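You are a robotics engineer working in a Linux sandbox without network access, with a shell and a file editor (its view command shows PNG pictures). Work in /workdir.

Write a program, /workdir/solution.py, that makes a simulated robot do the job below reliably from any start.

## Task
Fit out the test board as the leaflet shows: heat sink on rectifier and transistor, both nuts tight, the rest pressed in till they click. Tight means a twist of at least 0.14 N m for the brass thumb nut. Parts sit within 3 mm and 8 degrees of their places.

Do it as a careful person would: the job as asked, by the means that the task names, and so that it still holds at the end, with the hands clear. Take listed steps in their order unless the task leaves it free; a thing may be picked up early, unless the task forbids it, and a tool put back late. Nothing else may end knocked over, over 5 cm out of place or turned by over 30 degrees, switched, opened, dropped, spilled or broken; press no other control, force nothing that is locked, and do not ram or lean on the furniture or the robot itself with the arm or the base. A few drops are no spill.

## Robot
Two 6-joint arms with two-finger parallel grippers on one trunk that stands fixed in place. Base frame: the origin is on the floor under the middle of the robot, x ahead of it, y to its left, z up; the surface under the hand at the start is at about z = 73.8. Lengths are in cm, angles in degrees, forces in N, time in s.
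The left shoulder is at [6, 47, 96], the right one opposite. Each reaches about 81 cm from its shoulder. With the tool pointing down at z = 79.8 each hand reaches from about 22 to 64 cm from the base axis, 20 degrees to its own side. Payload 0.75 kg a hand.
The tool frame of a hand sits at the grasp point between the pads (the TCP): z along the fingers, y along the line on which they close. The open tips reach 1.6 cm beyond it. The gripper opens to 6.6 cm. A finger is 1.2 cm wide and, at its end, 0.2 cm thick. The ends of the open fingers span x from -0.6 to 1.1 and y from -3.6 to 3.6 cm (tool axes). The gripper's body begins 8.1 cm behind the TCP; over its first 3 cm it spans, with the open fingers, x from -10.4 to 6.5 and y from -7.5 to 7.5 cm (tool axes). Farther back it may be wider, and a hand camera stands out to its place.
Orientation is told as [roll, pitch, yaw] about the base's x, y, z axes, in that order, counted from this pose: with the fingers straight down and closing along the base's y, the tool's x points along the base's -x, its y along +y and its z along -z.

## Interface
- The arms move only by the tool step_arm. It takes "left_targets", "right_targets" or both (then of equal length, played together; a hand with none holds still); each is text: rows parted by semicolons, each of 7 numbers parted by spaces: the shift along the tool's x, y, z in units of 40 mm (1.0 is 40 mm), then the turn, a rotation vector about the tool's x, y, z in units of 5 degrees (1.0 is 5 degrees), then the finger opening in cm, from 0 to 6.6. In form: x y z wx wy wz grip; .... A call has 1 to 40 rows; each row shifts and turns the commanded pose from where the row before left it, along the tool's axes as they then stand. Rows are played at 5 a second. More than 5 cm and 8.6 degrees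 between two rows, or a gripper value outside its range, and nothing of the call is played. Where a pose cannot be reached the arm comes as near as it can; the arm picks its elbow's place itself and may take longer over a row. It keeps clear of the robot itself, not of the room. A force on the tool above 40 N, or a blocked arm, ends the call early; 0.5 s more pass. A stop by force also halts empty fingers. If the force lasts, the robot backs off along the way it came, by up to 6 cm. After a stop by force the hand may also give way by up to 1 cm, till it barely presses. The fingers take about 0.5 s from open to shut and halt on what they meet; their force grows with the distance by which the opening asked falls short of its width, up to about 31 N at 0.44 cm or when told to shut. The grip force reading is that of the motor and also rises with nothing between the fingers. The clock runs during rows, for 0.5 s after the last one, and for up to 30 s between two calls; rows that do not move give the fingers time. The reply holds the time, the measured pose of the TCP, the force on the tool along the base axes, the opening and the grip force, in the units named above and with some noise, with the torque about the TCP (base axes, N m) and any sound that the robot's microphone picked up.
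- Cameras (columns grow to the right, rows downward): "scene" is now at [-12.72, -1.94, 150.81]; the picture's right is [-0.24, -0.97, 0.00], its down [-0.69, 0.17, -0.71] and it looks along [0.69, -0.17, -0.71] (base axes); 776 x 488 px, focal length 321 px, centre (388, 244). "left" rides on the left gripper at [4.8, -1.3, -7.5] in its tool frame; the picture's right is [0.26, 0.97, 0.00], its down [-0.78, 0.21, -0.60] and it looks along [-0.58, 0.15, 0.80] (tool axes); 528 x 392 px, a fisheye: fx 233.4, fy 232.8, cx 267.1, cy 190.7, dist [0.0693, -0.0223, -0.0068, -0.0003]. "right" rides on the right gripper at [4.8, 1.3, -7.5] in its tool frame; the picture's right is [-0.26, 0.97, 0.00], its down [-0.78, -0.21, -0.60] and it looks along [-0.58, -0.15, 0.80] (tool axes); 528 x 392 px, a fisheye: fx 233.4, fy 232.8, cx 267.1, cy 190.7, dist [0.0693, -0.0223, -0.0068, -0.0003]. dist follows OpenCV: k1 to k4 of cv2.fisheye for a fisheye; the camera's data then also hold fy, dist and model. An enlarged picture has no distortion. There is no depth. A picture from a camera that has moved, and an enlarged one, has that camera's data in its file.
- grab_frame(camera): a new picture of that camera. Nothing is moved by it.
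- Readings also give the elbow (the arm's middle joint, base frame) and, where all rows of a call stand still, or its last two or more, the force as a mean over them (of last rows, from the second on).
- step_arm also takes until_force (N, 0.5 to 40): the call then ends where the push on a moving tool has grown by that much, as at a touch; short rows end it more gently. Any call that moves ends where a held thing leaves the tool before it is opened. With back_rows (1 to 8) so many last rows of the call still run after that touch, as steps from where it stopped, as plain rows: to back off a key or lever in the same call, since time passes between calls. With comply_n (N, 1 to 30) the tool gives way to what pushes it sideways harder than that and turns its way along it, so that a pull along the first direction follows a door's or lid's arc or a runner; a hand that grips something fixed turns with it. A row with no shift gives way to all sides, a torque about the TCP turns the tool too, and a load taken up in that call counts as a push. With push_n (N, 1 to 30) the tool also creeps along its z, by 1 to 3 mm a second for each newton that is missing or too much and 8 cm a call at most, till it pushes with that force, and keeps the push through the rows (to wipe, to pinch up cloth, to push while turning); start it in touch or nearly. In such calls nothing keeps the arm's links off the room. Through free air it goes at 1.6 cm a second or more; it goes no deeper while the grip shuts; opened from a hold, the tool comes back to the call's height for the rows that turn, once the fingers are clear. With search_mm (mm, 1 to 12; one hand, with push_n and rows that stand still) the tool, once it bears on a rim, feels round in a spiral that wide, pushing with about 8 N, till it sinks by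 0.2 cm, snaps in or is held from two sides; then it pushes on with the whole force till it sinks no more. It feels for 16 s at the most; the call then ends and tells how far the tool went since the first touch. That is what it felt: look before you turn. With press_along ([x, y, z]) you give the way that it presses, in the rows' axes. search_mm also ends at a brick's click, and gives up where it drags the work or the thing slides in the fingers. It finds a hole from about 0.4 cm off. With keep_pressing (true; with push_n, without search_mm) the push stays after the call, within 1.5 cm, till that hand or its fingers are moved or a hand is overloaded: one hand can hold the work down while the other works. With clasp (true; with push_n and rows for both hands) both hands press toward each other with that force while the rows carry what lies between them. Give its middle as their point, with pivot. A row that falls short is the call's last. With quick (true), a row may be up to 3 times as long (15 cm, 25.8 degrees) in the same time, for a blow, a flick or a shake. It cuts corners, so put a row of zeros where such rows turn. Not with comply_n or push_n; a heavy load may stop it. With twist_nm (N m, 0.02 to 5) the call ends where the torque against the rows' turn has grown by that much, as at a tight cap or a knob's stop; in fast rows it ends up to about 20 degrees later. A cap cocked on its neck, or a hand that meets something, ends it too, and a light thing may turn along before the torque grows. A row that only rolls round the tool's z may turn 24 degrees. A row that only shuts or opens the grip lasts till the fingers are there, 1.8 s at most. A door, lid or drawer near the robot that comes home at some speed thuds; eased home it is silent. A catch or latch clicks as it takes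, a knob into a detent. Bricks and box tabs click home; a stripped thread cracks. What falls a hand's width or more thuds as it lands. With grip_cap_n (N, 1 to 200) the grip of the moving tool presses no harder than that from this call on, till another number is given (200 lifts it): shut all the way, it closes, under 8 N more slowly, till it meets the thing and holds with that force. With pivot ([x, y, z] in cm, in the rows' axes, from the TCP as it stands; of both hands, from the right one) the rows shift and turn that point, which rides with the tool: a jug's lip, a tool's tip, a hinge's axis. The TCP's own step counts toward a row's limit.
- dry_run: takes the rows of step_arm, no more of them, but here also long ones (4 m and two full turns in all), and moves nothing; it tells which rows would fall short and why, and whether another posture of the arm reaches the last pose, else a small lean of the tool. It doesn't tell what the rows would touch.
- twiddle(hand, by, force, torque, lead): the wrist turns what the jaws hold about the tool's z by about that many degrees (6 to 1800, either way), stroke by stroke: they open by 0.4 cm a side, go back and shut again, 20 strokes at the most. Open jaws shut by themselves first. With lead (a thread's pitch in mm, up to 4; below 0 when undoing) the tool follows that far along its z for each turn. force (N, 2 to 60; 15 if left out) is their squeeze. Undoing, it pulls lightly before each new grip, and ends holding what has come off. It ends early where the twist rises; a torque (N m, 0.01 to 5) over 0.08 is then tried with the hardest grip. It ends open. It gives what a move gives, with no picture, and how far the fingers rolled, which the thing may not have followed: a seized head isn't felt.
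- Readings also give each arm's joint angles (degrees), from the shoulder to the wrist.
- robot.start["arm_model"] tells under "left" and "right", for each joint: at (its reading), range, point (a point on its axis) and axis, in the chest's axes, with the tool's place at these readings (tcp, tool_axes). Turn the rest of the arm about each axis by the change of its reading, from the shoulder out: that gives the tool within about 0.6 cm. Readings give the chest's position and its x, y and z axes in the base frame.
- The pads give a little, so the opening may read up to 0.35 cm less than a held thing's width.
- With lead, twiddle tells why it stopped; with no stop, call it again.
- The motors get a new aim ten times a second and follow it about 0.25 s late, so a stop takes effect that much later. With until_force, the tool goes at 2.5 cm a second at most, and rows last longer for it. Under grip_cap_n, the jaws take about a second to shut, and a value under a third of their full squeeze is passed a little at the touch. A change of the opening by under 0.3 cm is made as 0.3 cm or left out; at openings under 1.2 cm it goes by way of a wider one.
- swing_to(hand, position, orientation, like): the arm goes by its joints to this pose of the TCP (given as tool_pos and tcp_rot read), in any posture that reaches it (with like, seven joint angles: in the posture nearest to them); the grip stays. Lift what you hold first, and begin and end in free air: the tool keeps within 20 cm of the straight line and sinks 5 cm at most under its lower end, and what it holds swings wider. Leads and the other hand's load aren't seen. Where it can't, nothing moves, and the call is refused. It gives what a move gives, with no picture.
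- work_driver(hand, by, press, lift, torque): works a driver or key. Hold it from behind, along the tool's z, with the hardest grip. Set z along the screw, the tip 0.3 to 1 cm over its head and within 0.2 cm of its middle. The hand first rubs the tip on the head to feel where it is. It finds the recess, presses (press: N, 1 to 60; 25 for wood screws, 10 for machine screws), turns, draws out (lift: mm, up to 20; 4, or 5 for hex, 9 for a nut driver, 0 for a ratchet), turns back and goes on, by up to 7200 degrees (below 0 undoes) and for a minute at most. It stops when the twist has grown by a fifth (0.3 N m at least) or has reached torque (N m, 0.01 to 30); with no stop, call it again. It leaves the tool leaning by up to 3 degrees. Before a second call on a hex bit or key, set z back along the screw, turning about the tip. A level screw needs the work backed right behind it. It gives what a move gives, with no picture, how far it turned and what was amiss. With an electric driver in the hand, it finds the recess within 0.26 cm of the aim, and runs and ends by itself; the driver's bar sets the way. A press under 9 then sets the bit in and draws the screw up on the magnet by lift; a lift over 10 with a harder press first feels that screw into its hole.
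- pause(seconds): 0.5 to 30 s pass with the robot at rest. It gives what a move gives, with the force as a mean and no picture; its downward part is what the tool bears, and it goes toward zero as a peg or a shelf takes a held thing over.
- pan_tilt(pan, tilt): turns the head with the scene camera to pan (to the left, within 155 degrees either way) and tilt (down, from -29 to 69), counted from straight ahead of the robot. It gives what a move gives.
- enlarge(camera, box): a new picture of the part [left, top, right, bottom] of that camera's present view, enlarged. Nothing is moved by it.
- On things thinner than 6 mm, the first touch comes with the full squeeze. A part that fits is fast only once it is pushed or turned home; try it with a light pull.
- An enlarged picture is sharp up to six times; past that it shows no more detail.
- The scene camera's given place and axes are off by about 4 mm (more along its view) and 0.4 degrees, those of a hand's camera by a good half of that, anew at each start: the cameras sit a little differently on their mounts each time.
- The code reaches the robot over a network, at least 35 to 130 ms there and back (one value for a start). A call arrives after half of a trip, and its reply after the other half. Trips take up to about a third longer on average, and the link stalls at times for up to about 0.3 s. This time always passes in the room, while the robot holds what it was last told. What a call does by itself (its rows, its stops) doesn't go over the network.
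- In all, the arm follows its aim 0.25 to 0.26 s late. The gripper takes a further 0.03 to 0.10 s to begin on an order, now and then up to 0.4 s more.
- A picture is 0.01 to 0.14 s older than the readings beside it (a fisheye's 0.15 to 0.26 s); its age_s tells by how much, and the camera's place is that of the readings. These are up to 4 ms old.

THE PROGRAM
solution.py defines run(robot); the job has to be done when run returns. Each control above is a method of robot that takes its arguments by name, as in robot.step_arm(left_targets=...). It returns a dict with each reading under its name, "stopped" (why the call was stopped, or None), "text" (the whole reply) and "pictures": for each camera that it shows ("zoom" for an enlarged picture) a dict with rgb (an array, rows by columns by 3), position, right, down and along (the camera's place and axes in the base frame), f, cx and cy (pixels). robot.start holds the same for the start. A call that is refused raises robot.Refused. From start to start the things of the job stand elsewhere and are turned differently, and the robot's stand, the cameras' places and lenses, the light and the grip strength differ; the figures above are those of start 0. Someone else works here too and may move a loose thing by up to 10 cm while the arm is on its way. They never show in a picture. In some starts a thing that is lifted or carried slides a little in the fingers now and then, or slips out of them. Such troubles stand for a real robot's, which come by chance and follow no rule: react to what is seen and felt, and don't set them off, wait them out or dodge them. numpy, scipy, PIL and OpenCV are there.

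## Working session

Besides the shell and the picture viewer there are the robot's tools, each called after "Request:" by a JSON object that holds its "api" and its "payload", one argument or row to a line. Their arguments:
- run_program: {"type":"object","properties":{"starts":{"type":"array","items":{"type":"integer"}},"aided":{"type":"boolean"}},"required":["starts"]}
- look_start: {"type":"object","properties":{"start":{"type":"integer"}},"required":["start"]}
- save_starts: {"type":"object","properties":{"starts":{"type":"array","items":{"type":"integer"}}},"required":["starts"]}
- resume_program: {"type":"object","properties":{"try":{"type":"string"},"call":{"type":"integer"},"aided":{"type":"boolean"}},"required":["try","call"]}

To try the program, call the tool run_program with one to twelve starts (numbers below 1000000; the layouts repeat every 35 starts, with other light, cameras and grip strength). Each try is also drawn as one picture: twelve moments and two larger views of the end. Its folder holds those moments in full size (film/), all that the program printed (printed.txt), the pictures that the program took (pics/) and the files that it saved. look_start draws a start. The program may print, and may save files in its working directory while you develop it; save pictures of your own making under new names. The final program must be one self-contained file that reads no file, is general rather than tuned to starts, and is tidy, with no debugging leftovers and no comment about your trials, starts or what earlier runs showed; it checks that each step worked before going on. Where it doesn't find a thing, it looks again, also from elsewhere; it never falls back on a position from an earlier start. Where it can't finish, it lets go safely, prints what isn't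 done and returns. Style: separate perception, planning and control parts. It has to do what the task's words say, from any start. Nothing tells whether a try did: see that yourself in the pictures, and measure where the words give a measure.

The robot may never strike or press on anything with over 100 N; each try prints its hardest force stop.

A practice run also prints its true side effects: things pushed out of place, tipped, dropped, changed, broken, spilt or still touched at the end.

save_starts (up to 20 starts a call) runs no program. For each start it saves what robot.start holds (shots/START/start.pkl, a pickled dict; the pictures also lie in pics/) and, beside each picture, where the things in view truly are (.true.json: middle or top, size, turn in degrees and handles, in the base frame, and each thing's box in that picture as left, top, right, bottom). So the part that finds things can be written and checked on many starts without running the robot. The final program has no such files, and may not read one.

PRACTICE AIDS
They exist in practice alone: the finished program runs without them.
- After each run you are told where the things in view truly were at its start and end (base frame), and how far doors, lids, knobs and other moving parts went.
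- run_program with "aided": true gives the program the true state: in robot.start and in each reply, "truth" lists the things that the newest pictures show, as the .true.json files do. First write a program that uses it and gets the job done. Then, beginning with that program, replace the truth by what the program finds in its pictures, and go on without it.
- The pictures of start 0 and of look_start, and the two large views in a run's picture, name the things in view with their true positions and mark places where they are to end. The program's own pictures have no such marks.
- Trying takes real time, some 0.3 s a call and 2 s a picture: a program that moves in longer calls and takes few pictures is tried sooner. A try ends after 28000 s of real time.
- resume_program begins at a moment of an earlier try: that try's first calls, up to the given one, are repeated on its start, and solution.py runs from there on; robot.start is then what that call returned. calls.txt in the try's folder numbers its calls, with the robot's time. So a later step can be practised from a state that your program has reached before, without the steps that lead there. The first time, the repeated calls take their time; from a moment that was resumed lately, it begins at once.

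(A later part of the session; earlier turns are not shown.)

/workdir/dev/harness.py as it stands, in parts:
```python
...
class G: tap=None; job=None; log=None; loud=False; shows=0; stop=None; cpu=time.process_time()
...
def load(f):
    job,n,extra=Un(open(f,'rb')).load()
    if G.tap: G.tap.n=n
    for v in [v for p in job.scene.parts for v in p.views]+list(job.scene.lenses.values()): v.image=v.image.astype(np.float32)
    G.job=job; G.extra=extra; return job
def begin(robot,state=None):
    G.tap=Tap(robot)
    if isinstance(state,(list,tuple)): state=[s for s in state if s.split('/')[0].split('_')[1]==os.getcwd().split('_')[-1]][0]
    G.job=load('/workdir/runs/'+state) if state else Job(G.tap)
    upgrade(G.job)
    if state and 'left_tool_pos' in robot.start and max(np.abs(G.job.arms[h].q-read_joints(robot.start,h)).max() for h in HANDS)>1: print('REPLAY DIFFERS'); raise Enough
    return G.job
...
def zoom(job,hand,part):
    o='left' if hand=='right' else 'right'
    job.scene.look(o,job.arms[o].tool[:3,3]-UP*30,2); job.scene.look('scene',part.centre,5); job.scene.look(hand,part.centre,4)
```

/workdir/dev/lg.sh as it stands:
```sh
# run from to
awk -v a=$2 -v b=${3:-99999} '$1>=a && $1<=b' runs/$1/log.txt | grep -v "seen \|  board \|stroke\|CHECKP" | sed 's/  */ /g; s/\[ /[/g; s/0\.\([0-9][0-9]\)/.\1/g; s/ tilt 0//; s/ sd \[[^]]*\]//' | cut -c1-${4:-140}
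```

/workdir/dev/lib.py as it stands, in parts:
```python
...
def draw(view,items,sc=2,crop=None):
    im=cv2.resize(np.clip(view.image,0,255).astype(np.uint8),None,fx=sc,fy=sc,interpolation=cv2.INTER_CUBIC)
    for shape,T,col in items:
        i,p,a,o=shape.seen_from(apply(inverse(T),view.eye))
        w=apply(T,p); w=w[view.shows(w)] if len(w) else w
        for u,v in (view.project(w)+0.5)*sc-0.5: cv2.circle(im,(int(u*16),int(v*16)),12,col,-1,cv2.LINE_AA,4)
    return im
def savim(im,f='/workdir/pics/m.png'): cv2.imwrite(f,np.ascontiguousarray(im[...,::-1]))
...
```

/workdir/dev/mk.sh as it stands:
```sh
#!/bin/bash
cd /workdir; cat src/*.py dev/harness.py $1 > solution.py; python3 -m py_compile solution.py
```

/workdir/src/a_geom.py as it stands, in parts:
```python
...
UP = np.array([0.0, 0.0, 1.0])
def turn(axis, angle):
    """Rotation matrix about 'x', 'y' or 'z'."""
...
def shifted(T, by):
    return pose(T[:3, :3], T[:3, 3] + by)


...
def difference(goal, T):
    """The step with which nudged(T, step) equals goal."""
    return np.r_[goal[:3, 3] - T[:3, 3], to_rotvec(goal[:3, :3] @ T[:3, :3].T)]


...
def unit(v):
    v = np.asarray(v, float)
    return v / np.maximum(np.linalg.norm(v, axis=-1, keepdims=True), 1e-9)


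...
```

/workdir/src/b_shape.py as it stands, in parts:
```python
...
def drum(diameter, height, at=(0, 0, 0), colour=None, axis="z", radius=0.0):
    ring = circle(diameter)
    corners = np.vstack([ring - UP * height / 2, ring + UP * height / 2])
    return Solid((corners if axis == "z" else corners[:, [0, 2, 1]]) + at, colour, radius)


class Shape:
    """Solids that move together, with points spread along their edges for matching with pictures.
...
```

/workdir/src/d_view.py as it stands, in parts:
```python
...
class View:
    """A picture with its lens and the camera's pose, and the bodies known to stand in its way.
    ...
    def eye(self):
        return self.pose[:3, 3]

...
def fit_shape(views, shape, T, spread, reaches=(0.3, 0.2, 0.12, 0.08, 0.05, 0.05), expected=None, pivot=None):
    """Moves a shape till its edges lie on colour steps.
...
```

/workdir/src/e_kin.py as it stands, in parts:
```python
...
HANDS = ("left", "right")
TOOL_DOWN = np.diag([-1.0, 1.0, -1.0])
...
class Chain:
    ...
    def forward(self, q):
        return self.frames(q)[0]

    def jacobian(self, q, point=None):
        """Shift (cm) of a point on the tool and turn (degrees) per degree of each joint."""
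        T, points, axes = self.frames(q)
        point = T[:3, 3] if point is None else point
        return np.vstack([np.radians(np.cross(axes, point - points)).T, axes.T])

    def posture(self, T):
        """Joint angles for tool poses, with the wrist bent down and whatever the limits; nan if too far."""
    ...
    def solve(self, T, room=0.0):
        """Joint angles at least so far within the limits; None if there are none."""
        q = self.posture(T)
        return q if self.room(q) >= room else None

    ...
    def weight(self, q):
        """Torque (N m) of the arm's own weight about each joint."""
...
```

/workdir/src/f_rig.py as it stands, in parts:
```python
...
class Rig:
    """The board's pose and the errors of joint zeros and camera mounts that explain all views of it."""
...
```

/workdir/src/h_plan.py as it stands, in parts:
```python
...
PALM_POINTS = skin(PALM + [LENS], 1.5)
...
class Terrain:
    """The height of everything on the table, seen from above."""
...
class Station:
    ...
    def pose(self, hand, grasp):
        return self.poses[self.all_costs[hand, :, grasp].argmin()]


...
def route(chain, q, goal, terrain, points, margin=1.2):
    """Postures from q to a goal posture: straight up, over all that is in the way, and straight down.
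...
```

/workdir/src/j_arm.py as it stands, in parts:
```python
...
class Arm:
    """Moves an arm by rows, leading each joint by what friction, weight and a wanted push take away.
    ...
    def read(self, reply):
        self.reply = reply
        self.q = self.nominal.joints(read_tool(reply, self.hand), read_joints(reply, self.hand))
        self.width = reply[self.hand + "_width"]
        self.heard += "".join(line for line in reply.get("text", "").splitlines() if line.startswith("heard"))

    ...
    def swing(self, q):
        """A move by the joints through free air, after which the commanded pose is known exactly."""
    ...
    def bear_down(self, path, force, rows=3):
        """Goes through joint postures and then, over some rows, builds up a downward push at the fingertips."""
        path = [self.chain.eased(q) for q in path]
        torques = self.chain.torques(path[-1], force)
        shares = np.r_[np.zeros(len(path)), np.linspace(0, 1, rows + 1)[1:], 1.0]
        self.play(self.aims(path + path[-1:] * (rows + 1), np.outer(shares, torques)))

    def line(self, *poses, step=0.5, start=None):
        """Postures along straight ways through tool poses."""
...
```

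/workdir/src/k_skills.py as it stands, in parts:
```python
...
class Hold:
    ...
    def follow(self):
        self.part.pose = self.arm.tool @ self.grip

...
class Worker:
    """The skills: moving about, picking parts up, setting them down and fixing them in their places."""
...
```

View /workdir/pics/m.png

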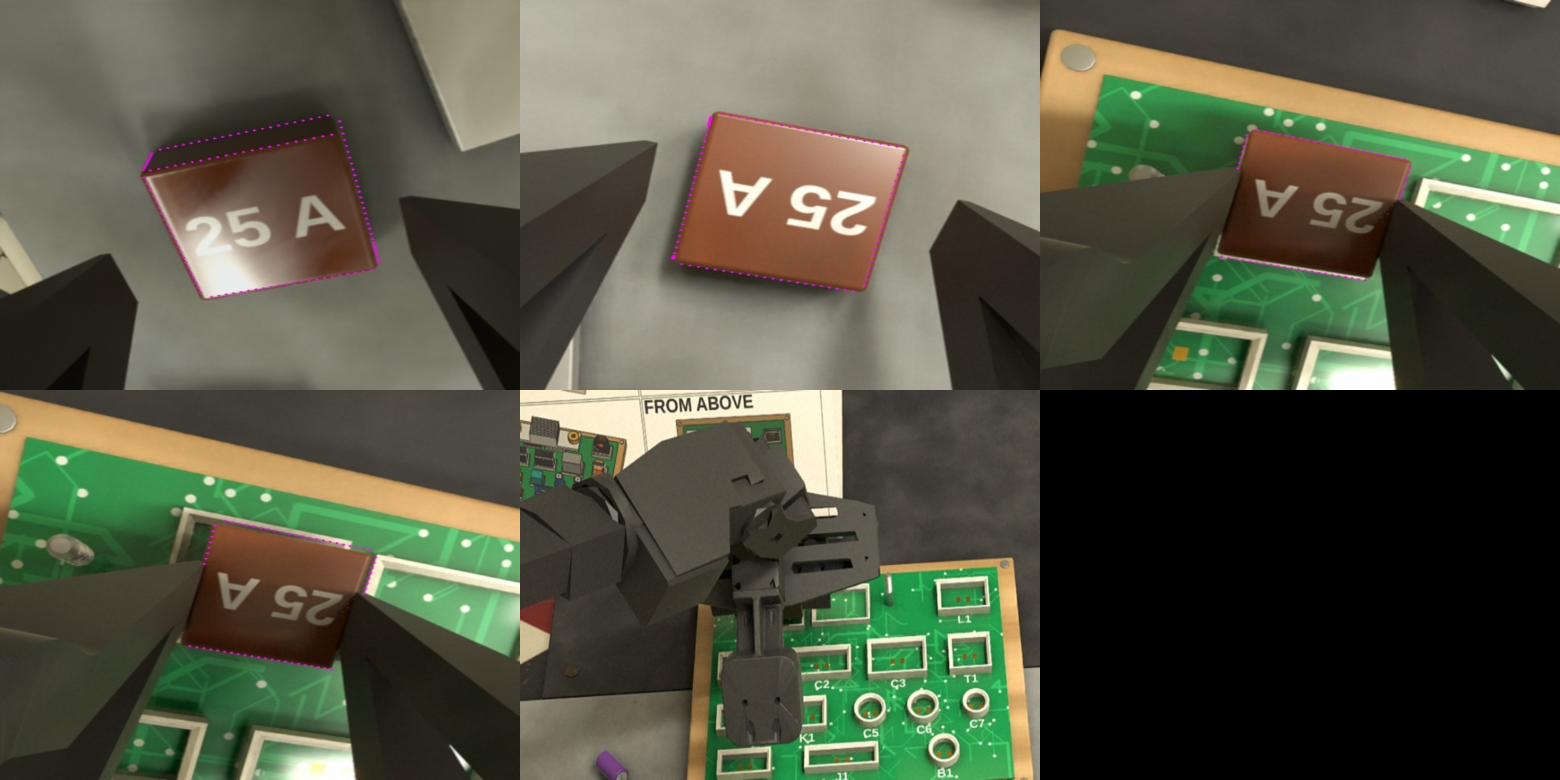

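```bash
cd /workdir; grep -l "search_mm" dev/*.py old/* runs/*/solution.py 2>/dev/null | head; grep -n "search_mm" dev/*.py | cut -c1-220 | head; grep -n "push_n" dev/*.py | cut -c1-200 | head -5; cat runs/038_start0/printed.txt | tail -20 | cut -c1-300
```

```text
runs/015_start14/solution.py
runs/016_start14/solution.py
dev/e2.py:31:    d.rec('m',d.rows(h,[],10,push_n=15)); d.show(h)
Trying again: the heat sink doesn't lie flat
Trying again: the heat sink doesn't lie flat
Trying again: the right arm stopped: stopped in row 6 (right hand): the held thing left the tool; the commanded pose is now the measured one
Trying again: the fingers don't find the nut on its stud
Trying again: the fingers don't find the nut on its stud
Trying again: the fingers don't find the nut on its stud
end 
```

```bash
cd /workdir; grep -n -B12 -A10 "search_mm" runs/016_start14/solution.py | tail -60 | cut -c1-220; cat runs/016_start14/printed.txt | tail -30 | cut -c1-300;  cat runs/015_start14/printed.txt | tail -12 | cut -c1-300
```

```text
1248-        return h,rel,B,goal
1249-    def job(s):
1250-        h,i,rel,B,goal,w=s.extra['job']; return h,s.arms[h],s.parts()[i],rel,B,goal,w
1251-    def release(s,h,p,goal,w):
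1252-        a=s.arms[h]; a.play([a.command]*4,[w+.6]*4); a.follow(a.line(shifted(a.tool,UP*3),.5)); p.pose=s.rig.board@goal; s.locate(h,p,False)
1253-    def find(s,name): 
1254-        P=s.parts()
1255-        if name=='nut' and not any(p.kind.name=='nut' for p in P): P+=[Part(*true_pose(x)) for x in s.r.truth['brass thumb nut']]
1256-        return [p for p in P if p.kind.name==name and p.centre[2]<75.6][0]
1257-    def feel(s,h,force,mm,rows=2,**kw):
1258-        a=s.arms[h]; t=a.reply['clock']
1259-        down=a.tool[:3,:3].T@-UP
1260:        o=dict(search_mm=mm) if mm else {}
1261-        r=s.r.step_arm(**{h+'_targets':';'.join(['0 0 0 0 0 0 %.2f'%a.opening]*rows)},push_n=force,press_along=down.tolist(),**o,**kw); a.read(r); a.command=a.q.copy()
1262-        return r['clock']-t
1263-def run(robot):
1264-    b=Bench(robot,'/workdir/runs/012_start14/cal2.pkl'); rng=np.random.default_rng(0); log=[]
1265-    for h,sg in (('left',1),('right',-1)):
1266-        a=b.arms[h]
1267-        for d,lean,da in ((45,0,0),(58,20,60),(66,45,0),(60,45,-45),(50,45,90)):
1268-            az=-sg*58; P=a.chain.shoulder*[1,1,0]+turn('z',az)@[d,0,83]; T=lean_pose(P,az+sg*da,lean,lean<40 and d>50)
1269-            q=a.chain.solve(T,2)
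1270-            if q is None: T=lean_pose(P,az+sg*da,lean,True); q=a.chain.solve(T,2)
  end [-0.02 -0.55  0.03 -2.67 -1.62 -0.43] [-2.26  0.38  9.1 ] 18.0
  rest [ 0.01  0.04  0.   -0.01 -0.11 -0.04] [ 11.21 -11.11   6.95]
  lift [-0.06  1.    0.45  1.79  0.84 -0.42]
  in hand [0.04 0.02 0.06 0.52 0.48 0.39] 0.9 8.3
  board [-0.01  0.01  0.    0.09 -0.4   0.05] 0.92 36  part off [-0.01  0.52  0.61 -1.26 -1.53 -0.9 ]
start [-0.03  0.07  0.52 -0.09 -0.09 -0.11]
  [97 step_arm]  the left tool went since the first touch: [-0.03, 0.37, -0.46]
  end [-0.08  0.07 -0.36 -1.62 -1.28 -3.79] [-2.84 -0.46  9.24] 18.2
  rest [-0.    0.    0.01 -0.04  0.02  0.11] [ 6.58 -7.32  6.94]
  lift [-0.28  0.48  0.77  1.36  1.1   0.3 ]
  in hand [ 0.04 -0.01 -0.08  0.68  0.38 -1.06] 0.93 8.2
  board [ 0.03 -0.03  0.04 -0.   -0.47  0.08] 0.94 35  part off [-0.44  0.78  0.54 -0.32 -0.12 -2.29]
```

```bash
cd /workdir; cat >> dev/harness.py <<'E'
_play,_aims=Arm.play,Arm.aims
def _aims2(s,path,loads=None):
    G.path=np.array(path),loads; return _aims(s,path,loads)
def _play2(s,aims,openings=None,**o):
    q0=s.q.copy(); path=getattr(G,'path',None); G.path=None; bias=np.array(s.bias)
    try: _play(s,aims,openings,**o)
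    finally:
        with open('arm.pkl','ab') as f: pickle.dump(dict(n=G.tap.n,by=sys._getframe(1).f_code.co_name,hand=s.hand,q0=q0,path=path,cmd=s.nominal.posture(np.array(aims)),q=s.q.copy(),bias=bias,F=s.reply[s.hand+'_ft_force'],M=s.reply[s.hand+'_moment'],w=s.nominal.weight(s.q),tag=getattr(G,'tag',None)),f)
Arm.play,Arm.aims=_play2,_aims2
def armlog(run):
    out=[]
    with open('/workdir/runs/%s/arm.pkl'%run,'rb') as f:
        while f.peek(1): out.append(pickle.load(f))
    return out
E
cat > dev/x7.py <<'E'
def run(robot):
    job=begin(robot); rng=np.random.default_rng(0)
    for hand,a in job.arms.items(): a.swing(a.chain.posture(Worker.PARKING[hand]))
    for hand,a in job.arms.items():
        sg=1 if hand=='left' else -1
        for at,lean,da,roll in (((42,14*sg,88),0,0,0),((52,4*sg,88),30,0,0),((58,-4*sg,88),45,20,180),((50,6*sg,88),45,-45,0),((44,0,88),35,50,180)):
            az=math.degrees(math.atan2(at[1]-47*sg,at[0]-6))
            T=pose(turn('z',az+da*sg)@turn('y',-lean)@TOOL_DOWN@turn('z',roll-30*(roll>0)),at); q=a.chain.solve(T,3)
            if q is None: print('no',at); continue
            G.tag='far'; a.follow(route(a.chain,a.q,q,Terrain(pose(None,(53,0,70)),[]),PALM_POINTS[:3]*0))
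            a.bias[:]=0
            for i in range(8):
                G.tag='peck'; to=shifted(T,np.r_[rng.uniform(-.3,.3,2),0])
                a.bear_down(np.vstack([a.line(shifted(a.tool,UP*.4),shifted(to,UP*.4),shifted(to,UP*.4),step=.3),a.line(shifted(to,-UP*.3),step=.15,start=shifted(to,UP*.4))]),0.0)
        G.tag='far'; a.follow(route(a.chain,a.q,a.chain.posture(Worker.PARKING[hand]),Terrain(pose(None,(53,0,70)),[]),PALM_POINTS[:3]*0))
E
bash dev/mk.sh dev/x7.py
```

```text
(no output)
```

Request:
{"api": "run_program", "payload": {
  "starts": [0,14,2,7],
  "aided": true
}}

```text
start 0: the program ran to its end; ended at 315 s after 86 calls; force stops 0; side effects: none; picture: runs/039_start0/film.png
truly, at the start (base frame, cm): bridge rectifier middle [44.8, -14.9, 74.4], turned 29.0 degrees; power transistor middle [54.3, 32.8, 74.4], turned -159.0 degrees; long heat sink middle [40.2, 7.7, 75.0], turned -81.0 degrees; choke coil middle [53.7, -29.8, 74.7], turned -70.0 degrees; black box capacitor middle [35.3, -25.6, 74.6], turned -30.0 degrees; black box capacitor middle [39.4, 25.9, 74.6], turned 79.0 degrees; grey box capacitor middle [34.1, -6.9, 74.9], turned -103.0 degrees; small transformer middle [50.1, -11.3, 75.1], turned 130.0 degrees; yellow box capacitor middle [38.9, 20.2, 74.4], turned -89.0 degrees; plug-in relay middle [36.8, -13.6, 74.8], turned -180.0 degrees; blue can capacitor middle [44.4, 21.4, 74.6], turned 177.0 degrees; blue can capacitor middle [43.4, -27.0, 74.6], turned 176.0 degrees; purple can capacitor middle [48.6, 22.2, 74.4], turned 43.0 degrees; fuse carrier middle [37.7, -33.3, 74.3], turned 17.0 degrees; control card middle [46.1, -34.1, 74.0], turned 10.0 degrees; round buzzer middle [44.9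, -23.2, 74.5], turned -141.0 degrees
truly, at the end (base frame, cm): bridge rectifier middle [44.8, -14.9, 74.4], turned 29.0 degrees; power transistor middle [54.3, 32.8, 74.4], turned -159.0 degrees; long heat sink middle [40.2, 7.7, 75.0], turned -81.0 degrees; choke coil middle [53.7, -29.8, 74.7], turned -70.0 degrees; black box capacitor middle [35.3, -25.6, 74.6], turned -30.0 degrees; black box capacitor middle [39.4, 25.9, 74.6], turned 79.0 degrees; grey box capacitor middle [34.1, -6.9, 74.9], turned -103.0 degrees; small transformer middle [50.1, -11.3, 75.1], turned 130.0 degrees; yellow box capacitor middle [38.9, 20.2, 74.4], turned -89.0 degrees; plug-in relay middle [36.8, -13.6, 74.8], turned -180.0 degrees; blue can capacitor middle [44.4, 21.4, 74.6], turned 177.0 degrees; blue can capacitor middle [43.4, -27.0, 74.6], turned 176.0 degrees; purple can capacitor middle [48.6, 22.2, 74.4], turned 43.0 degrees; fuse carrier middle [37.7, -33.3, 74.3], turned 17.0 degrees; control card middle [46.1, -34.1, 74.0], turned 10.0 degrees; round buzzer middle [44.9, -23.2, 74.5], turned -141.0 degrees
no (58, 4, 88)

start 14: the program ran to its end; ended at 319 s after 86 calls; force stops 0; side effects: none; picture: runs/039_start14/film.png
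truly, at the start (base frame, cm): bridge rectifier middle [28.7, -30.6, 74.4], turned 1.0 degrees; power transistor middle [39.7, 23.4, 74.4], turned -58.0 degrees; long heat sink middle [29.3, -8.2, 75.0], turned -107.0 degrees; choke coil middle [41.0, -36.5, 74.7], turned -5.0 degrees; black box capacitor middle [36.7, -14.9, 74.6], turned 19.0 degrees; black box capacitor middle [24.0, 24.5, 74.6], turned -116.0 degrees; grey box capacitor middle [34.9, -29.0, 74.9], turned 171.0 degrees; small transformer middle [30.4, -21.1, 75.1], turned 116.0 degrees; yellow box capacitor middle [36.0, 17.7, 74.4], turned 108.0 degrees; plug-in relay middle [28.2, -45.4, 74.5], turned 35.0 degrees; blue can capacitor middle [31.1, 26.3, 74.6], turned 51.0 degrees; blue can capacitor middle [43.7, -19.3, 74.6], turned -171.0 degrees; purple can capacitor middle [32.0, 13.7, 74.4], turned 118.0 degrees; fuse carrier middle [46.6, -41.6, 74.1], turned -107.0 degrees; control card middle [35.7, -46.5, 73.9], turned -59.0 degrees; round buzzer middle [35.2, -24.6, 74.5], turned 2.0 degrees
truly, at the end (base frame, cm): bridge rectifier middle [28.7, -30.6, 74.4], turned 1.0 degrees; power transistor middle [39.7, 23.4, 74.4], turned -58.0 degrees; long heat sink middle [29.3, -8.2, 75.0], turned -107.0 degrees; choke coil middle [41.0, -36.5, 74.7], turned -5.0 degrees; black box capacitor middle [36.7, -14.9, 74.6], turned 19.0 degrees; black box capacitor middle [24.0, 24.5, 74.6], turned -116.0 degrees; grey box capacitor middle [34.9, -29.0, 74.9], turned 171.0 degrees; small transformer middle [30.4, -21.1, 75.1], turned 116.0 degrees; yellow box capacitor middle [36.0, 17.7, 74.4], turned 108.0 degrees; plug-in relay middle [28.2, -45.4, 74.5], turned 35.0 degrees; blue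 can capacitor middle [31.1, 26.3, 74.6], turned 51.0 degrees; blue can capacitor middle [43.7, -19.3, 74.6], turned -171.0 degrees; purple can capacitor middle [32.0, 13.7, 74.4], turned 118.0 degrees; fuse carrier middle [46.6, -41.6, 74.1], turned -107.0 degrees; control card middle [35.7, -46.5, 73.9], turned -59.0 degrees; round buzzer middle [35.2, -24.6, 74.5], turned 2.0 degrees
no (58, 4, 88)

start 2: the program ran to its end; ended at 318 s after 86 calls; force stops 0; side effects: none; picture: runs/039_start2/film.png
truly, at the start (base frame, cm): bridge rectifier middle [53.3, -15.2, 74.4], turned -22.0 degrees; power transistor middle [56.1, 18.7, 74.4], turned 55.0 degrees; long heat sink middle [43.4, 1.7, 75.0], turned -92.0 degrees; choke coil middle [46.9, -29.6, 74.7], turned 81.0 degrees; black box capacitor middle [45.0, -9.3, 74.6], turned -147.0 degrees; black box capacitor middle [50.1, 19.1, 74.6], turned -174.0 degrees; grey box capacitor middle [39.4, -20.2, 74.9], turned 69.0 degrees; small transformer middle [55.8, -40.9, 74.8], turned 51.0 degrees; yellow box capacitor middle [47.7, 12.7, 74.4], turned 16.0 degrees; plug-in relay middle [62.1, -18.6, 74.8], turned -44.0 degrees; blue can capacitor middle [44.8, 19.9, 74.6], turned 113.0 degrees; blue can capacitor middle [51.5, -46.6, 74.3], turned -150.0 degrees; purple can capacitor middle [44.9, 25.1, 74.4], turned 133.0 degrees; fuse carrier middle [44.0, -37.8, 74.4], turned 123.0 degrees; control card middle [48.6, -22.4, 74.2], turned -1.0 degrees; brass thumb nut middle [40.2, 21.2, 74.4], turned -153.0 degrees
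truly, at the end (base frame, cm): bridge rectifier middle [53.3, -15.2, 74.4], turned -22.0 degrees; power transistor middle [56.1, 18.7, 74.4], turned 55.0 degrees; long heat sink middle [43.4, 1.7, 75.0], turned -92.0 degrees; choke coil middle [46.9, -29.6, 74.7], turned 81.0 degrees; black box capacitor middle [45.0, -9.3, 74.6], turned -147.0 degrees; black box capacitor middle [50.1, 19.1, 74.6], turned -174.0 degrees; grey box capacitor middle [39.4, -20.2, 74.9], turned 69.0 degrees; small transformer middle [55.8, -40.9, 74.8], turned 51.0 degrees; yellow box capacitor middle [47.7, 12.7, 74.4], turned 16.0 degrees; plug-in relay middle [62.1, -18.6, 74.8], turned -44.0 degrees; blue can capacitor middle [44.8, 19.9, 74.6], turned 113.0 degrees; blue can capacitor middle [51.5, -46.6, 74.3], turned -150.0 degrees; purple can capacitor middle [44.9, 25.1, 74.4], turned 133.0 degrees; fuse carrier middle [44.0, -37.8, 74.4], turned 123.0 degrees; control card middle [48.6, -22.4, 74.2], turned -1.0 degrees; round buzzer middle [56.5, -33.5, 74.5], turned 24.0 degrees
no (58, 4, 88)

start 7: the program ran to its end; ended at 317 s after 86 calls; force stops 0; side effects: none; picture: runs/039_start7/film.png
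truly, at the start (base frame, cm): bridge rectifier middle [29.7, 5.2, 74.4], turned -61.0 degrees; power transistor middle [32.0, 33.3, 74.4], turned -170.0 degrees; long heat sink middle [27.2, 17.5, 75.0], turned -89.0 degrees; choke coil middle [45.3, -27.7, 74.4], turned -55.0 degrees; black box capacitor middle [24.9, -17.0, 74.6], turned 4.0 degrees; black box capacitor middle [30.2, 40.7, 74.6], turned -133.0 degrees; grey box capacitor middle [27.6, -30.0, 74.6], turned 155.0 degrees; small transformer middle [31.7, -17.3, 75.1], turned 53.0 degrees; yellow box capacitor middle [24.4, 30.3, 74.4], turned 165.0 degrees; plug-in relay middle [39.8, -16.5, 74.8], turned -66.0 degrees; blue can capacitor middle [40.9, 28.5, 74.6], turned -82.0 degrees; blue can capacitor middle [39.3, 0.9, 74.6], turned -35.0 degrees; purple can capacitor middle [32.5, 19.7, 74.4], turned -61.0 degrees; fuse carrier middle [34.4, -0.1, 74.4], turned 85.0 degrees; control card middle [29.7, -5.5, 74.2], turned 10.0 degrees; round buzzer middle [33.7, -10.2, 74.5], turned -66.0 degrees
truly, at the end (base frame, cm): bridge rectifier middle [29.7, 5.2, 74.4], turned -61.0 degrees; power transistor middle [32.0, 33.3, 74.4], turned -170.0 degrees; long heat sink middle [27.2, 17.5, 75.0], turned -89.0 degrees; choke coil middle [45.3, -27.7, 74.4], turned -55.0 degrees; black box capacitor middle [24.9, -17.0, 74.6], turned 4.0 degrees; black box capacitor middle [30.2, 40.7, 74.6], turned -133.0 degrees; grey box capacitor middle [27.6, -30.0, 74.6], turned 155.0 degrees; small transformer middle [31.7, -17.3, 75.1], turned 53.0 degrees; yellow box capacitor middle [24.4, 30.3, 74.4], turned 165.0 degrees; plug-in relay middle [39.8, -16.5, 74.8], turned -66.0 degrees; blue can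 capacitor middle [40.9, 28.5, 74.6], turned -82.0 degrees; blue can capacitor middle [39.3, 0.9, 74.6], turned -35.0 degrees; purple can capacitor middle [32.5, 19.7, 74.4], turned -61.0 degrees; fuse carrier middle [34.4, -0.1, 74.4], turned 85.0 degrees; control card middle [29.7, -5.5, 74.2], turned 10.0 degrees; round buzzer middle [33.7, -10.2, 74.5], turned -66.0 degrees
no (58, 4, 88)
```

```bash
cd /workdir; cat > dev/s1.py <<'E'
exec(open('/workdir/dev/lib.py').read())
np.set_printoptions(precision=2)
for s in (0,14,2,7):
    L=armlog('039_start%d'%s)
    for h in HANDS:
        R=[r for r in L if r['hand']==h and r['tag']=='peck']
        way=[];e=[];w=[];mv=[]
        for r in R:
            path=r['path'][0]; last=r['q0']; wy=np.zeros(6)
            for q in path:
                m=np.abs(q-last)>.03; wy=np.where(m,np.sign(q-last),wy); last=np.where(m,q,last)
            way.append(wy); e.append(r['cmd'][-1]-r['q']); w.append(r['w']); mv.append(r['q']-r['q0'])
        way,e,w,mv=map(np.array,(way,e,w,mv))
        out=[]
        for j in range(6):
            ok=way[:,j]!=0
            A=np.c_[way[ok,j],w[ok,j],np.ones(ok.sum())]; x=np.linalg.solve(A.T@A+np.diag([0,.01,.01]),A.T@e[ok,j]); res=e[ok,j]-A@x
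            out.append('%5.2f %5.2f %5.2f (%.2f)'%(*x,res.std()))
        print(s,h[0],' |'.join(out))
        if s==0 and h=='left':
            for i in range(8,24): print(way[i].astype(int),e[i],mv[i],w[i][1:5])
E
OMP_NUM_THREADS=1 python3 dev/s1.py
```

```text
0 l  0.20  0.00 -0.05 (0.06) | 0.47 -0.10 -0.36 (0.19) | 2.81 -0.84  0.00 (0.31) | 0.00 -0.49  0.06 (0.18) |-0.01 -0.54  0.00 (0.27) | 0.11  1.56 -0.04 (0.22)
[-1  1  1  1 -1 -1] [-0.22 -0.36 -0.60  0.04  0.32  0.02] [-0.39  0.27  0.09  0.32 -0.88 -0.77] [ 8.56  3.74 -0.00  0.46]
[ 1  1  1 -1 -1  1] [ 0.23 -0.70  0.02 -0.21 -0.49  0.26] [ 0.42 -0.08  0.18 -0.22  0.44  0.79] [8.54 3.74 0.00 0.46]
[ 1  1  1 -1 -1  1] [ 0.15 -0.71  0.08  0.15 -0.62 -0.03] [ 0.34  0.02 -0.08 -0.55  0.14  0.66] [8.55 3.74 0.01 0.46]
[-1  1  1  1 -1 -1] [-0.07 -0.55 -0.34 -0.26  0.03  0.10] [-0.87 -0.02  0.16  1.05 -0.53 -1.49] [ 8.54  3.74 -0.00  0.46]
[ 1  1  1 -1 -1  1] [ 0.20 -0.77 -0.10  0.25 -0.45 -0.01] [ 0.44  0.40 -0.58 -0.87  0.64  0.92] [8.57 3.74 0.00 0.46]
[-1  1  1  1 -1 -1] [-0.19 -0.48 -0.30  0.24  0.02 -0.18] [-0.61 -0.45  0.51  0.59 -0.62 -1.07] [ 8.54  3.74 -0.00  0.46]
[ 1  1  1 -1 -1  1] [ 0.19 -0.68 -0.01  0.17 -0.27 -0.04] [ 0.47  0.19 -0.28 -0.40  0.29  0.88] [8.56 3.74 0.00 0.46]
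[ 1  1  1  1 -1 -1] [ 0.17 -0.78  0.13  0.14 -0.57 -0.19] [ 0.15  0.33 -0.58  0.19  0.50 -0.28] [ 8.58  3.74 -0.00  0.46]
[ 1  1  1 -1 -1  1] [ 0.17 -0.58 -0.63  0.15  0.23 -0.25] [ 0.17 -1.52  3.76 -1.08 -2.45  1.81] [9.63 3.83 0.10 0.35]
[-1  1  1 -1 -1  1] [-0.29 -0.95 -0.03  0.20 -0.53  0.02] [-0.12  2.61 -5.10  0.78  2.79 -1.50] [9.70 3.83 0.10 0.35]
[-1  1  1 -1 -1  1] [-0.24 -0.69 -0.30 -0.27 -0.27  0.36] [-0.25 -2.14  4.03 -0.05 -2.06  0.42] [9.65 3.83 0.10 0.35]
[ 1 -1  1 -1 -1  1] [ 0.13 -1.75 -0.59 -0.19 -0.35  0.31] [ 0.20  2.56 -5.79  0.98  2.88 -1.55] [9.72 3.84 0.10 0.36]
[ 0  1  1 -1 -1  1] [ 0.00 -0.41 -1.34 -0.15  0.32  0.04] [ 0.02 -0.86  2.87 -0.53 -1.58  1.03] [9.69 3.83 0.10 0.35]
[ 0  1  1 -1 -1  1] [-0.01 -1.13 -0.29 -0.02 -0.40  0.15] [ 0.00  0.74 -1.07 -0.11  0.73 -0.14] [9.70 3.83 0.10 0.35]
[-1  1  1 -1 -1  1] [-0.22 -0.55 -0.74 -0.18  0.10  0.18] [-0.20 -2.80  4.88 -0.55 -2.57  1.01] [9.64 3.83 0.10 0.35]
[ 1  1  1 -1 -1  1] [ 0.13 -0.61 -0.84  0.40  0.24 -0.56] [ 0.38  0.40 -0.58 -0.59  0.24  0.77] [9.65 3.83 0.10 0.35]
0 r  0.31  0.00  0.01 (0.05) |-0.36 -0.01  0.00 (0.11) | 0.08 -0.08  0.00 (0.18) |-0.02 -0.91  0.02 (0.16) | 0.07 -0.46  0.00 (0.22) | 0.17  1.66 -0.09 (0.18)
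14 l  0.28  0.00 -0.07 (0.08) | 0.52  0.01 -1.24 (0.22) | 5.90 -1.78  0.00 (0.41) |-0.03 -0.20  0.10 (0.24) |-0.20 -0.33  0.00 (0.33) | 0.02  3.26 -0.01 (0.27)
14 r  0.23  0.00 -0.00 (0.05) | 0.83 -0.17  0.00 (0.12) | 0.15 -0.12  0.00 (0.17) |-0.00 -0.74  0.03 (0.16) | 0.02 -0.50  0.00 (0.20) | 0.21 -0.94  0.03 (0.22)
2 l  0.23  0.00 -0.06 (0.08) | 0.34 -0.19  0.54 (0.20) | 1.54 -0.46  0.00 (0.31) | 0.04 -0.90 -0.01 (0.21) | 0.12 -0.26  0.00 (0.29) | 0.18  1.18  0.01 (0.25)
2 r  0.19  0.00  0.02 (0.05) | 1.52 -0.27  0.00 (0.11) |-2.45  0.71  0.00 (0.15) | 0.02 -1.07 -0.05 (0.18) | 0.10 -0.90  0.00 (0.22) | 0.28  1.36  0.03 (0.22)
7 l  0.32  0.00 -0.06 (0.09) | 2.53 -0.39  0.00 (0.23) | 3.40 -1.02  0.00 (0.46) | 0.02 -0.06 -0.04 (0.21) | 0.05 -0.31  0.00 (0.34) | 0.13  2.04 -0.04 (0.26)
7 r  0.30  0.00  0.00 (0.05) |-0.09 -0.06  0.00 (0.13) | 0.78 -0.26  0.00 (0.24) | 0.05 -0.84 -0.08 (0.17) | 0.09 -0.55  0.00 (0.23) | 0.20  2.11  0.01 (0.18)
```

```bash
cd /workdir; cat > dev/s2.py <<'E'
exec(open('/workdir/dev/lib.py').read())
np.set_printoptions(precision=2)
rig=Rig(pickle.load(open('/workdir/shots/0/start.pkl','rb')))
L=armlog('039_start0'); h='left'; ch=rig.nominal[h]
R=[r for r in L if r['hand']==h and r['tag']=='peck']
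for r in R[0:16]:
    J=ch.jacobian(r['q']); tau=-(np.degrees(J[:3]).T@r['F']/100+J[3:].T@r['M'])
    goal=r['path'][0][-1]
    print(r['cmd'][-1]-r['q'],tau*Arm.GIVE,difference(ch.forward(r['q']),ch.forward(goal)))
print(R[9]['path'][0]-R[9]['q0']); print(R[9]['cmd']-R[9]['q0'])
E
OMP_NUM_THREADS=1 python3 dev/s2.py
```

```text
[-0.15 -0.49 -0.00  0.01 -0.35 -0.05] [ 0.11  0.23  0.20  0.13  0.15 -0.17] [ 0.05  0.06  0.00 -0.00  0.14 -0.09]
[ 0.15 -0.59  0.05  0.17 -0.41  0.10] [0.03 0.25 0.20 0.43 0.09 0.39] [-0.02 -0.00 -0.07  0.35 -0.03 -0.03]
[-0.29 -0.50  0.10  0.22 -0.37 -0.22] [-0.45  0.24  0.23 -0.90  0.25 -0.38] [ 0.04 -0.01  0.03  0.10 -0.03 -0.12]
[ 0.18 -0.41 -0.12  0.11 -0.11  0.41] [0.75 0.26 0.31 1.44 0.59 0.22] [-0.04 -0.08 -0.00 -0.06 -0.05 -0.20]
[-0.10 -0.44 -0.07 -0.11  0.00  0.02] [-0.28  0.27  0.27 -0.28  0.35 -0.00] [ 0.14  0.03 -0.00 -0.22 -0.09  0.20]
[ 0.20 -0.39 -0.44  0.10  0.24 -0.08] [-0.11  0.19  0.14 -0.12 -0.00  0.06] [-0.02  0.01 -0.13  0.05 -0.24  0.22]
[-0.20 -0.40 -0.20  0.12 -0.03 -0.03] [-0.13  0.21  0.24 -0.30  0.41 -0.06] [ 0.05  0.04 -0.02 -0.07 -0.08 -0.19]
[ 0.15 -0.56  0.00  0.00 -0.32  0.36] [0.54 0.20 0.21 1.14 0.24 0.11] [-0.08 -0.08 -0.06  0.10  0.10 -0.19]
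[-0.22 -0.36 -0.60  0.04  0.32  0.02] [ 0.32  0.32  0.32 -0.03  0.67 -0.35] [ 0.06  0.01  0.09 -0.26 -0.41 -0.19]
[ 0.23 -0.70  0.02 -0.21 -0.49  0.26] [ 0.05  0.29  0.19 -0.10  0.18 -0.04] [-0.03 -0.08 -0.02 -0.03  0.11  0.01]
[ 0.15 -0.71  0.08  0.15 -0.62 -0.03] [0.25 0.17 0.12 0.48 0.11 0.23] [-0.04 -0.07 -0.01  0.16  0.03  0.07]
[-0.07 -0.55 -0.34 -0.26  0.03  0.10] [-0.65  0.36  0.33 -0.79  0.64 -0.24] [ 0.13  0.08  0.00 -0.30 -0.08 -0.01]
[ 0.20 -0.77 -0.10  0.25 -0.45 -0.01] [-0.02  0.21  0.04  0.34 -0.26  0.38] [-0.02  0.02 -0.16  0.28  0.01  0.08]
[-0.19 -0.48 -0.30  0.24  0.02 -0.18] [-0.62  0.35  0.31 -0.60  0.62 -0.06] [ 0.13  0.05  0.10 -0.11 -0.38 -0.05]
[ 0.19 -0.68 -0.01  0.17 -0.27 -0.04] [0.76 0.28 0.24 0.73 0.43 0.00] [ 0.04 -0.07  0.02 -0.03 -0.18  0.12]
[ 0.17 -0.78  0.13  0.14 -0.57 -0.19] [-0.14  0.32  0.21 -0.28  0.21 -0.15] [-0.05 -0.12 -0.04  0.12  0.03 -0.22]
[[ 0.00 -0.14 -0.14 -0.00  0.28  0.00]
 [ 0.00 -0.28 -0.28 -0.00  0.56  0.00]
 [ 0.18 -0.48 -0.21 -0.16  0.93  0.38]
 [ 0.36 -0.68 -0.14 -0.30  1.30  0.75]
 [ 0.36 -0.68 -0.14 -0.30  1.30  0.75]
 [ 0.36 -0.58 -0.03 -0.30  1.10  0.75]
 [ 0.36 -0.49  0.07 -0.30  0.90  0.75]
 [ 0.36 -0.39  0.17 -0.31  0.70  0.75]
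 [ 0.36 -0.29  0.26 -0.31  0.51  0.75]
 [ 0.36 -0.19  0.36 -0.31  0.31  0.75]
 [ 0.36 -0.19  0.36 -0.31  0.31  0.75]
 [ 0.36 -0.19  0.36 -0.31  0.31  0.75]
 [ 0.36 -0.19  0.36 -0.31  0.31  0.75]
 [ 0.36 -0.19  0.36 -0.31  0.31  0.75]]
[[ 0.00 -2.28 -1.10  0.00  0.18  0.00]
 [ 0.00 -2.42 -1.24 -0.00  0.46  0.00]
 [ 0.46 -2.62 -0.37 -0.27  0.83  0.68]
 [ 0.64 -2.81 -0.30 -0.43  1.20  1.05]
 [ 0.64 -2.81 -0.30 -0.43  1.20  1.05]
 [ 0.64 -1.18 -0.20 -0.43  0.74  1.05]
 [ 0.64 -1.08 -0.10 -0.43  0.54  1.05]
 [ 0.64 -0.98  0.00 -0.43  0.34  1.05]
 [ 0.64 -0.88  0.10 -0.43  0.15  1.05]
 [ 0.64 -0.79  0.20 -0.43 -0.05  1.05]
 [ 0.64 -0.79  0.20 -0.43 -0.05  1.05]
 [ 0.64 -0.79  0.20 -0.43 -0.05  1.05]
 [ 0.64 -0.79  0.20 -0.43 -0.05  1.05]
 [ 0.64 -0.79  0.20 -0.43 -0.05  1.05]]
```

```bash
cd /workdir; for s in 0 14 2 7; do stat -c '%w %y %n' runs/039_start$s/solution.py runs/039_start$s/arm.pkl runs/039_start$s/film.png | cut -c12-19,48-55,72-; done; for s in 0 14 2; do stat -c '%y %n' runs/038_start$s/solution.py runs/038_start$s/cp4[0-9].pkl runs/038_start$s/film.png | cut -c12-19,36-; tail -1 runs/038_start$s/calls.txt; grep -c enlarge runs/038_start$s/calls.txt; grep CHECKP runs/038_start$s/log.txt | tail -1; done; nproc; free -m
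```

```text
00:11:5100:11:51 runs/039_start0/solution.py
00:11:5800:15:23 runs/039_start0/arm.pkl
00:15:3700:00:00 runs/039_start0/film.png
00:11:4900:11:49 runs/039_start14/solution.py
00:11:5600:15:32 runs/039_start14/arm.pkl
00:15:4500:00:00 runs/039_start14/film.png
00:11:5100:11:51 runs/039_start2/solution.py
00:11:5800:15:31 runs/039_start2/arm.pkl
00:15:4400:00:00 runs/039_start2/film.png
00:11:5100:11:51 runs/039_start7/solution.py
00:11:5900:15:38 runs/039_start7/arm.pkl
00:15:4900:00:00 runs/039_start7/film.png
23:26:59 runs/038_start0/solution.py
23:28:35 runs/038_start0/cp44.pkl
00:00:00 runs/038_start0/film.png
1079 2333.7 s step_arm
173
1079 CHECKPOINT clock 2334 cpu 72 ['nut', 'nut']
23:27:08 runs/038_start14/solution.py
23:28:49 runs/038_start14/cp46.pkl
00:00:00 runs/038_start14/film.png
545 1288.3 s enlarge
149
545 CHECKPOINT clock 1263 cpu 59 ['heat ', 'choke']
23:27:00 runs/038_start2/solution.py
23:28:40 runs/038_start2/cp44.pkl
00:00:00 runs/038_start2/film.png
212 506.4 s enlarge
97
212 CHECKPOINT clock 506 cpu 59 ['heat ', 'recti']
2
               total        used        free      shared  buff/cache   available
Mem:            3984         334        3591          13         284        3650
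Swap:              0           0           0
```

```bash
cd /workdir; bash dev/lg.sh 038_start2 100 175 130 | grep -i -A9 "plan nut" | head -50; ls runs/038_start2/pics | sed -n 100,104p
```

```text
124 plan nut left final cost 2.3 w 2.1 lean 38 40 room 16 11
126 examine nut merit .77 sup .93 sure 9.0 [.04 .03 .04] 
127 arrive [-.05 .07 -.08] [-.06 -.11 .18]
128 width 1.96 2.1
131 in hand [.01 .02 .01 -.00 .98 -.01] sup .96 len 6.5
133 in hand [.01 .00 -.01 .01 .39 .05] sup .98 len 6.3
134 on board nut [-.00 .00 .01 .07 -.01 .00] sup .90 len 7.0 true [-.20 .10 1.64] yaw 174 tilt 2
135 peck [-.32 -.32] -> [-.17 -.54] z -.01 [.19 -.75 -.62] true [-.30 -.40 .94] yaw 174 tilt 2
136 peck [.00 .00] -> [.13 .01] z -.07 [.01 -.65 -.41] true [.00 .10 .94] yaw 174 tilt 2
137 peck [-.04 .00] -> [.09 -.08] z -.37 [.12 -.70 -.27] true [.00 .00 .54] yaw 175
--
145 plan nut right final cost 4.1 w 2.1 lean 49 50 room 7 3
147 examine nut merit .67 sup .90 sure 9.0 [.18 -.15 .13] 
149 arrive [-.09 .00 -.03] [.07 -.04 .16]
150 width 1.98 2.1
152 in hand [-.09 .07 -.05 -.00 3.47 .06] sup .75 len 5.7
154 in hand [-.33 -.07 .48 .04 2.91 -.24] sup .87 len 3.8
155 on board nut [.02 .02 .00 -.00 -.07 -.01] sup .89 len 3.8 true [.00 .00 .54] yaw 175
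156 peck [-.23 .39] -> [-.35 .42] z -.59 [-.07 -.02 -.03] true [.00 .00 .54] yaw 175
157 peck [.00 .00] -> [.27 -.11] z -.26 [.15 -.01 -.44] true [.00 .00 .54] yaw 175
163 on board nut [.00 -.00 -.04 .00 .00 -.00] sup .20 len 10.0 true [.00 .00 .54] yaw 175
149_zoom.png
151_zoom.json
151_zoom.png
153_zoom.json
153_zoom.png
```

```bash
cd /workdir; python3 - <<'E'
import cv2,numpy as np,glob
d='/workdir/runs/038_start2/'
ims=[]
for f in ['pics/146_zoom.png','pics/151_zoom.png','pics/153_zoom.png']+[x[len(d):] for x in sorted(glob.glob(d+'ov/014[57]*')+glob.glob(d+'ov/015[24]*'))][-3:]:
    im=cv2.imread(d+f); print(f,None if im is None else im.shape)
    if im is None: im=np.zeros((400,400,3),np.uint8)
    h,w=im.shape[:2]; s=int(min(h,w)*.3); im=im[h//2-s:h//2+s,w//2-s:w//2+s]
    ims.append(cv2.resize(im,(450,450),interpolation=cv2.INTER_CUBIC))
cv2.imwrite('/workdir/pics/m.png',np.vstack([np.hstack(ims[:3]),np.hstack(ims[3:])]))
E
```

```text
pics/146_zoom.png None
pics/151_zoom.png (528, 528, 3)
pics/153_zoom.png (528, 528, 3)
ov/0147_31.jpg (528, 528, 3)
ov/0152_32.jpg (528, 528, 3)
ov/0154_33.jpg (528, 528, 3)[ WARN:0@0.010] global loadsave.cpp:275 findDecoder imread_('/workdir/runs/038_start2/pics/146_zoom.png'): can't open/read file: check file path/integrity
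```

View /workdir/pics/m.png

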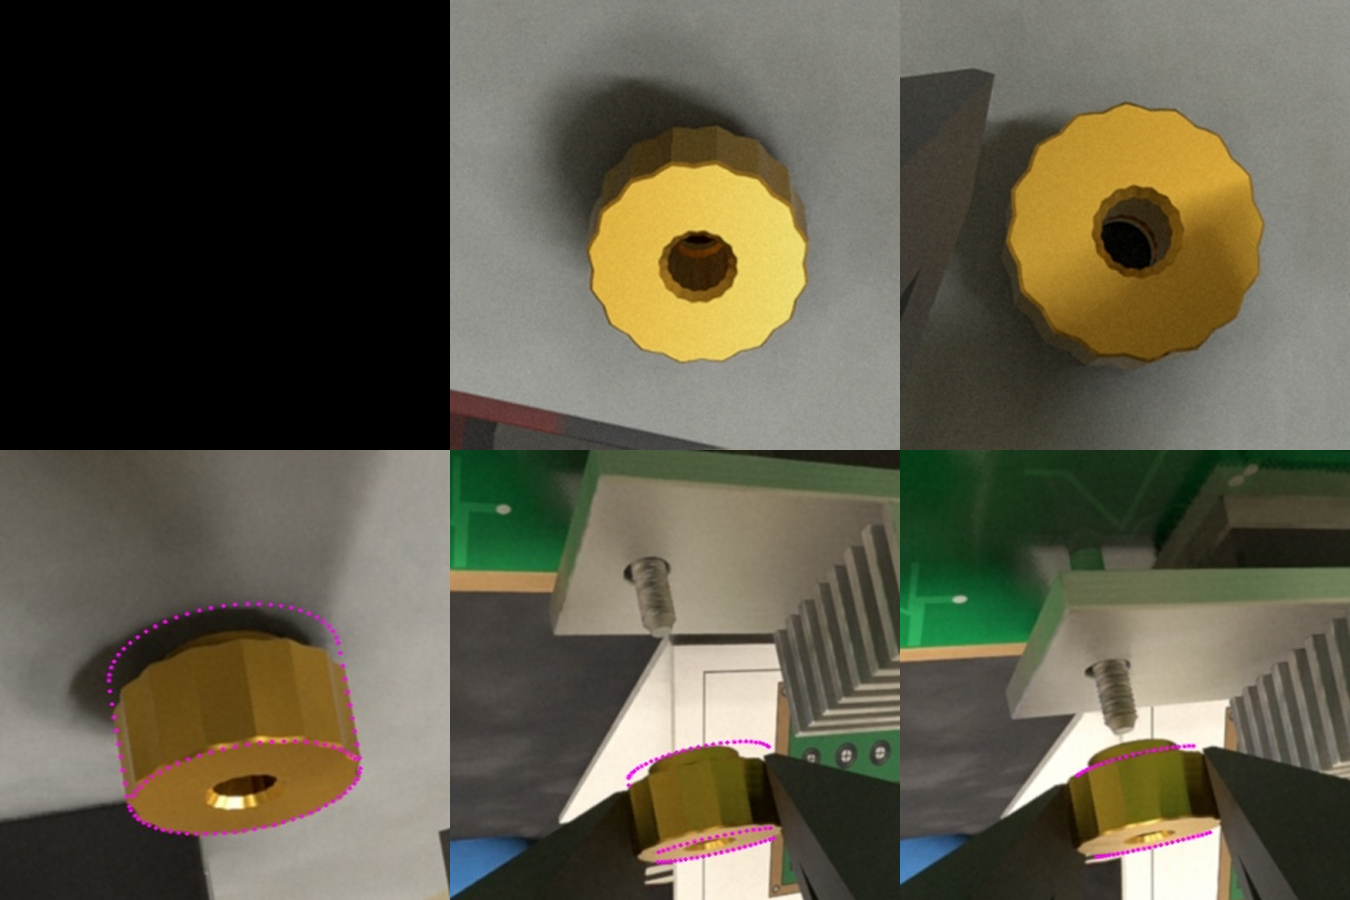

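```bash
cd /workdir; ls runs/038_start2/pics | grep png | sed -n 50,62p | tr '\n' ' '; cat > dev/s3.py <<'E'
exec(open('/workdir/dev/lib.py').read())
d='/workdir/runs/038_start2/pics/'
def V(n):
    p=json.load(open(d+n+'.json')); p['rgb']=cv2.imread(d+n+'.png')[...,::-1]; return View(p)
import sys
ov=cv2.imread('/workdir/runs/038_start2/ov/0147_31.jpg').astype(float)
n=min((f for f in glob.glob(d+'*zoom.png') if cv2.imread(f).shape==ov.shape),key=lambda f:np.abs(cv2.imread(f)-ov).mean()); print(n)
n=os.path.basename(n)[:-4]; v=V(n)
ray=v.pose[:3,:3]@unit(np.r_[(np.array([276,300.])-v.centre)/v.focal,1]); P=v.eye+ray*(74.4-v.eye[2])/ray[2]
def shape(H,c,D=2.08,top=1.2): return Shape([drum(D,H,UP*(top-H/2)),drum(c,top-H+.05,UP*(top-H+.05)/2)])
best=None
for s in np.arange(-2,2.1,.5):
  for dz in (-.2,0,.2):
    f=fit_shape([v],shape(.9,1.4),pose(None,P+ray*s-UP*(.6+dz)),(2,2,2,5,5,1),(.4,.3,.2,.12,.08,.05,.05))
    if best is None or f.support>best.support: best=f
print(best.support,best.pose)
for H in (.8,.85,.9,.95,1.0):
    print(H,[round(fit_shape([v],shape(H,c),best.pose,(2,2,2,5,5,1),(.12,.08,.05,.05)).support,2) for c in (1.1,1.2,1.3,1.4,1.5,1.6)])
im=draw(v,[(shape(.9,1.4),best.pose,(255,0,255))],3)[500:1250,450:1250]; savim(im)
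E
OMP_NUM_THREADS=1 python3 dev/s3.py
```

```text
149_zoom.png 151_zoom.png 153_zoom.png 159_zoom.png 161_zoom.png 162_zoom.png 172_zoom.png 175_zoom.png 177_zoom.png 183_zoom.png 185_zoom.png 186_zoom.png 195_zoom.png /workdir/runs/038_start2/pics/177_zoom.png
0.9157553405891705 [[  1.00   0.00   0.06  45.13]
 [  0.00   1.00  -0.02 -14.49]
 [ -0.06   0.02   1.00  74.57]
 [  0.00   0.00   0.00   1.00]]
0.8 [np.float64(0.76), np.float64(0.78), np.float64(0.77), np.float64(0.77), np.float64(0.73), np.float64(0.72)]
0.85 [np.float64(0.88), np.float64(0.9), np.float64(0.89), np.float64(0.87), np.float64(0.79), np.float64(0.82)]
0.9 [np.float64(0.92), np.float64(0.92), np.float64(0.92), np.float64(0.91), np.float64(0.88), np.float64(0.85)]
0.95 [np.float64(0.89), np.float64(0.9), np.float64(0.9), np.float64(0.91), np.float64(0.87), np.float64(0.82)]
1.0 [np.float64(0.89), np.float64(0.89), np.float64(0.89), np.float64(0.9), np.float64(0.89), np.float64(0.79)]
```

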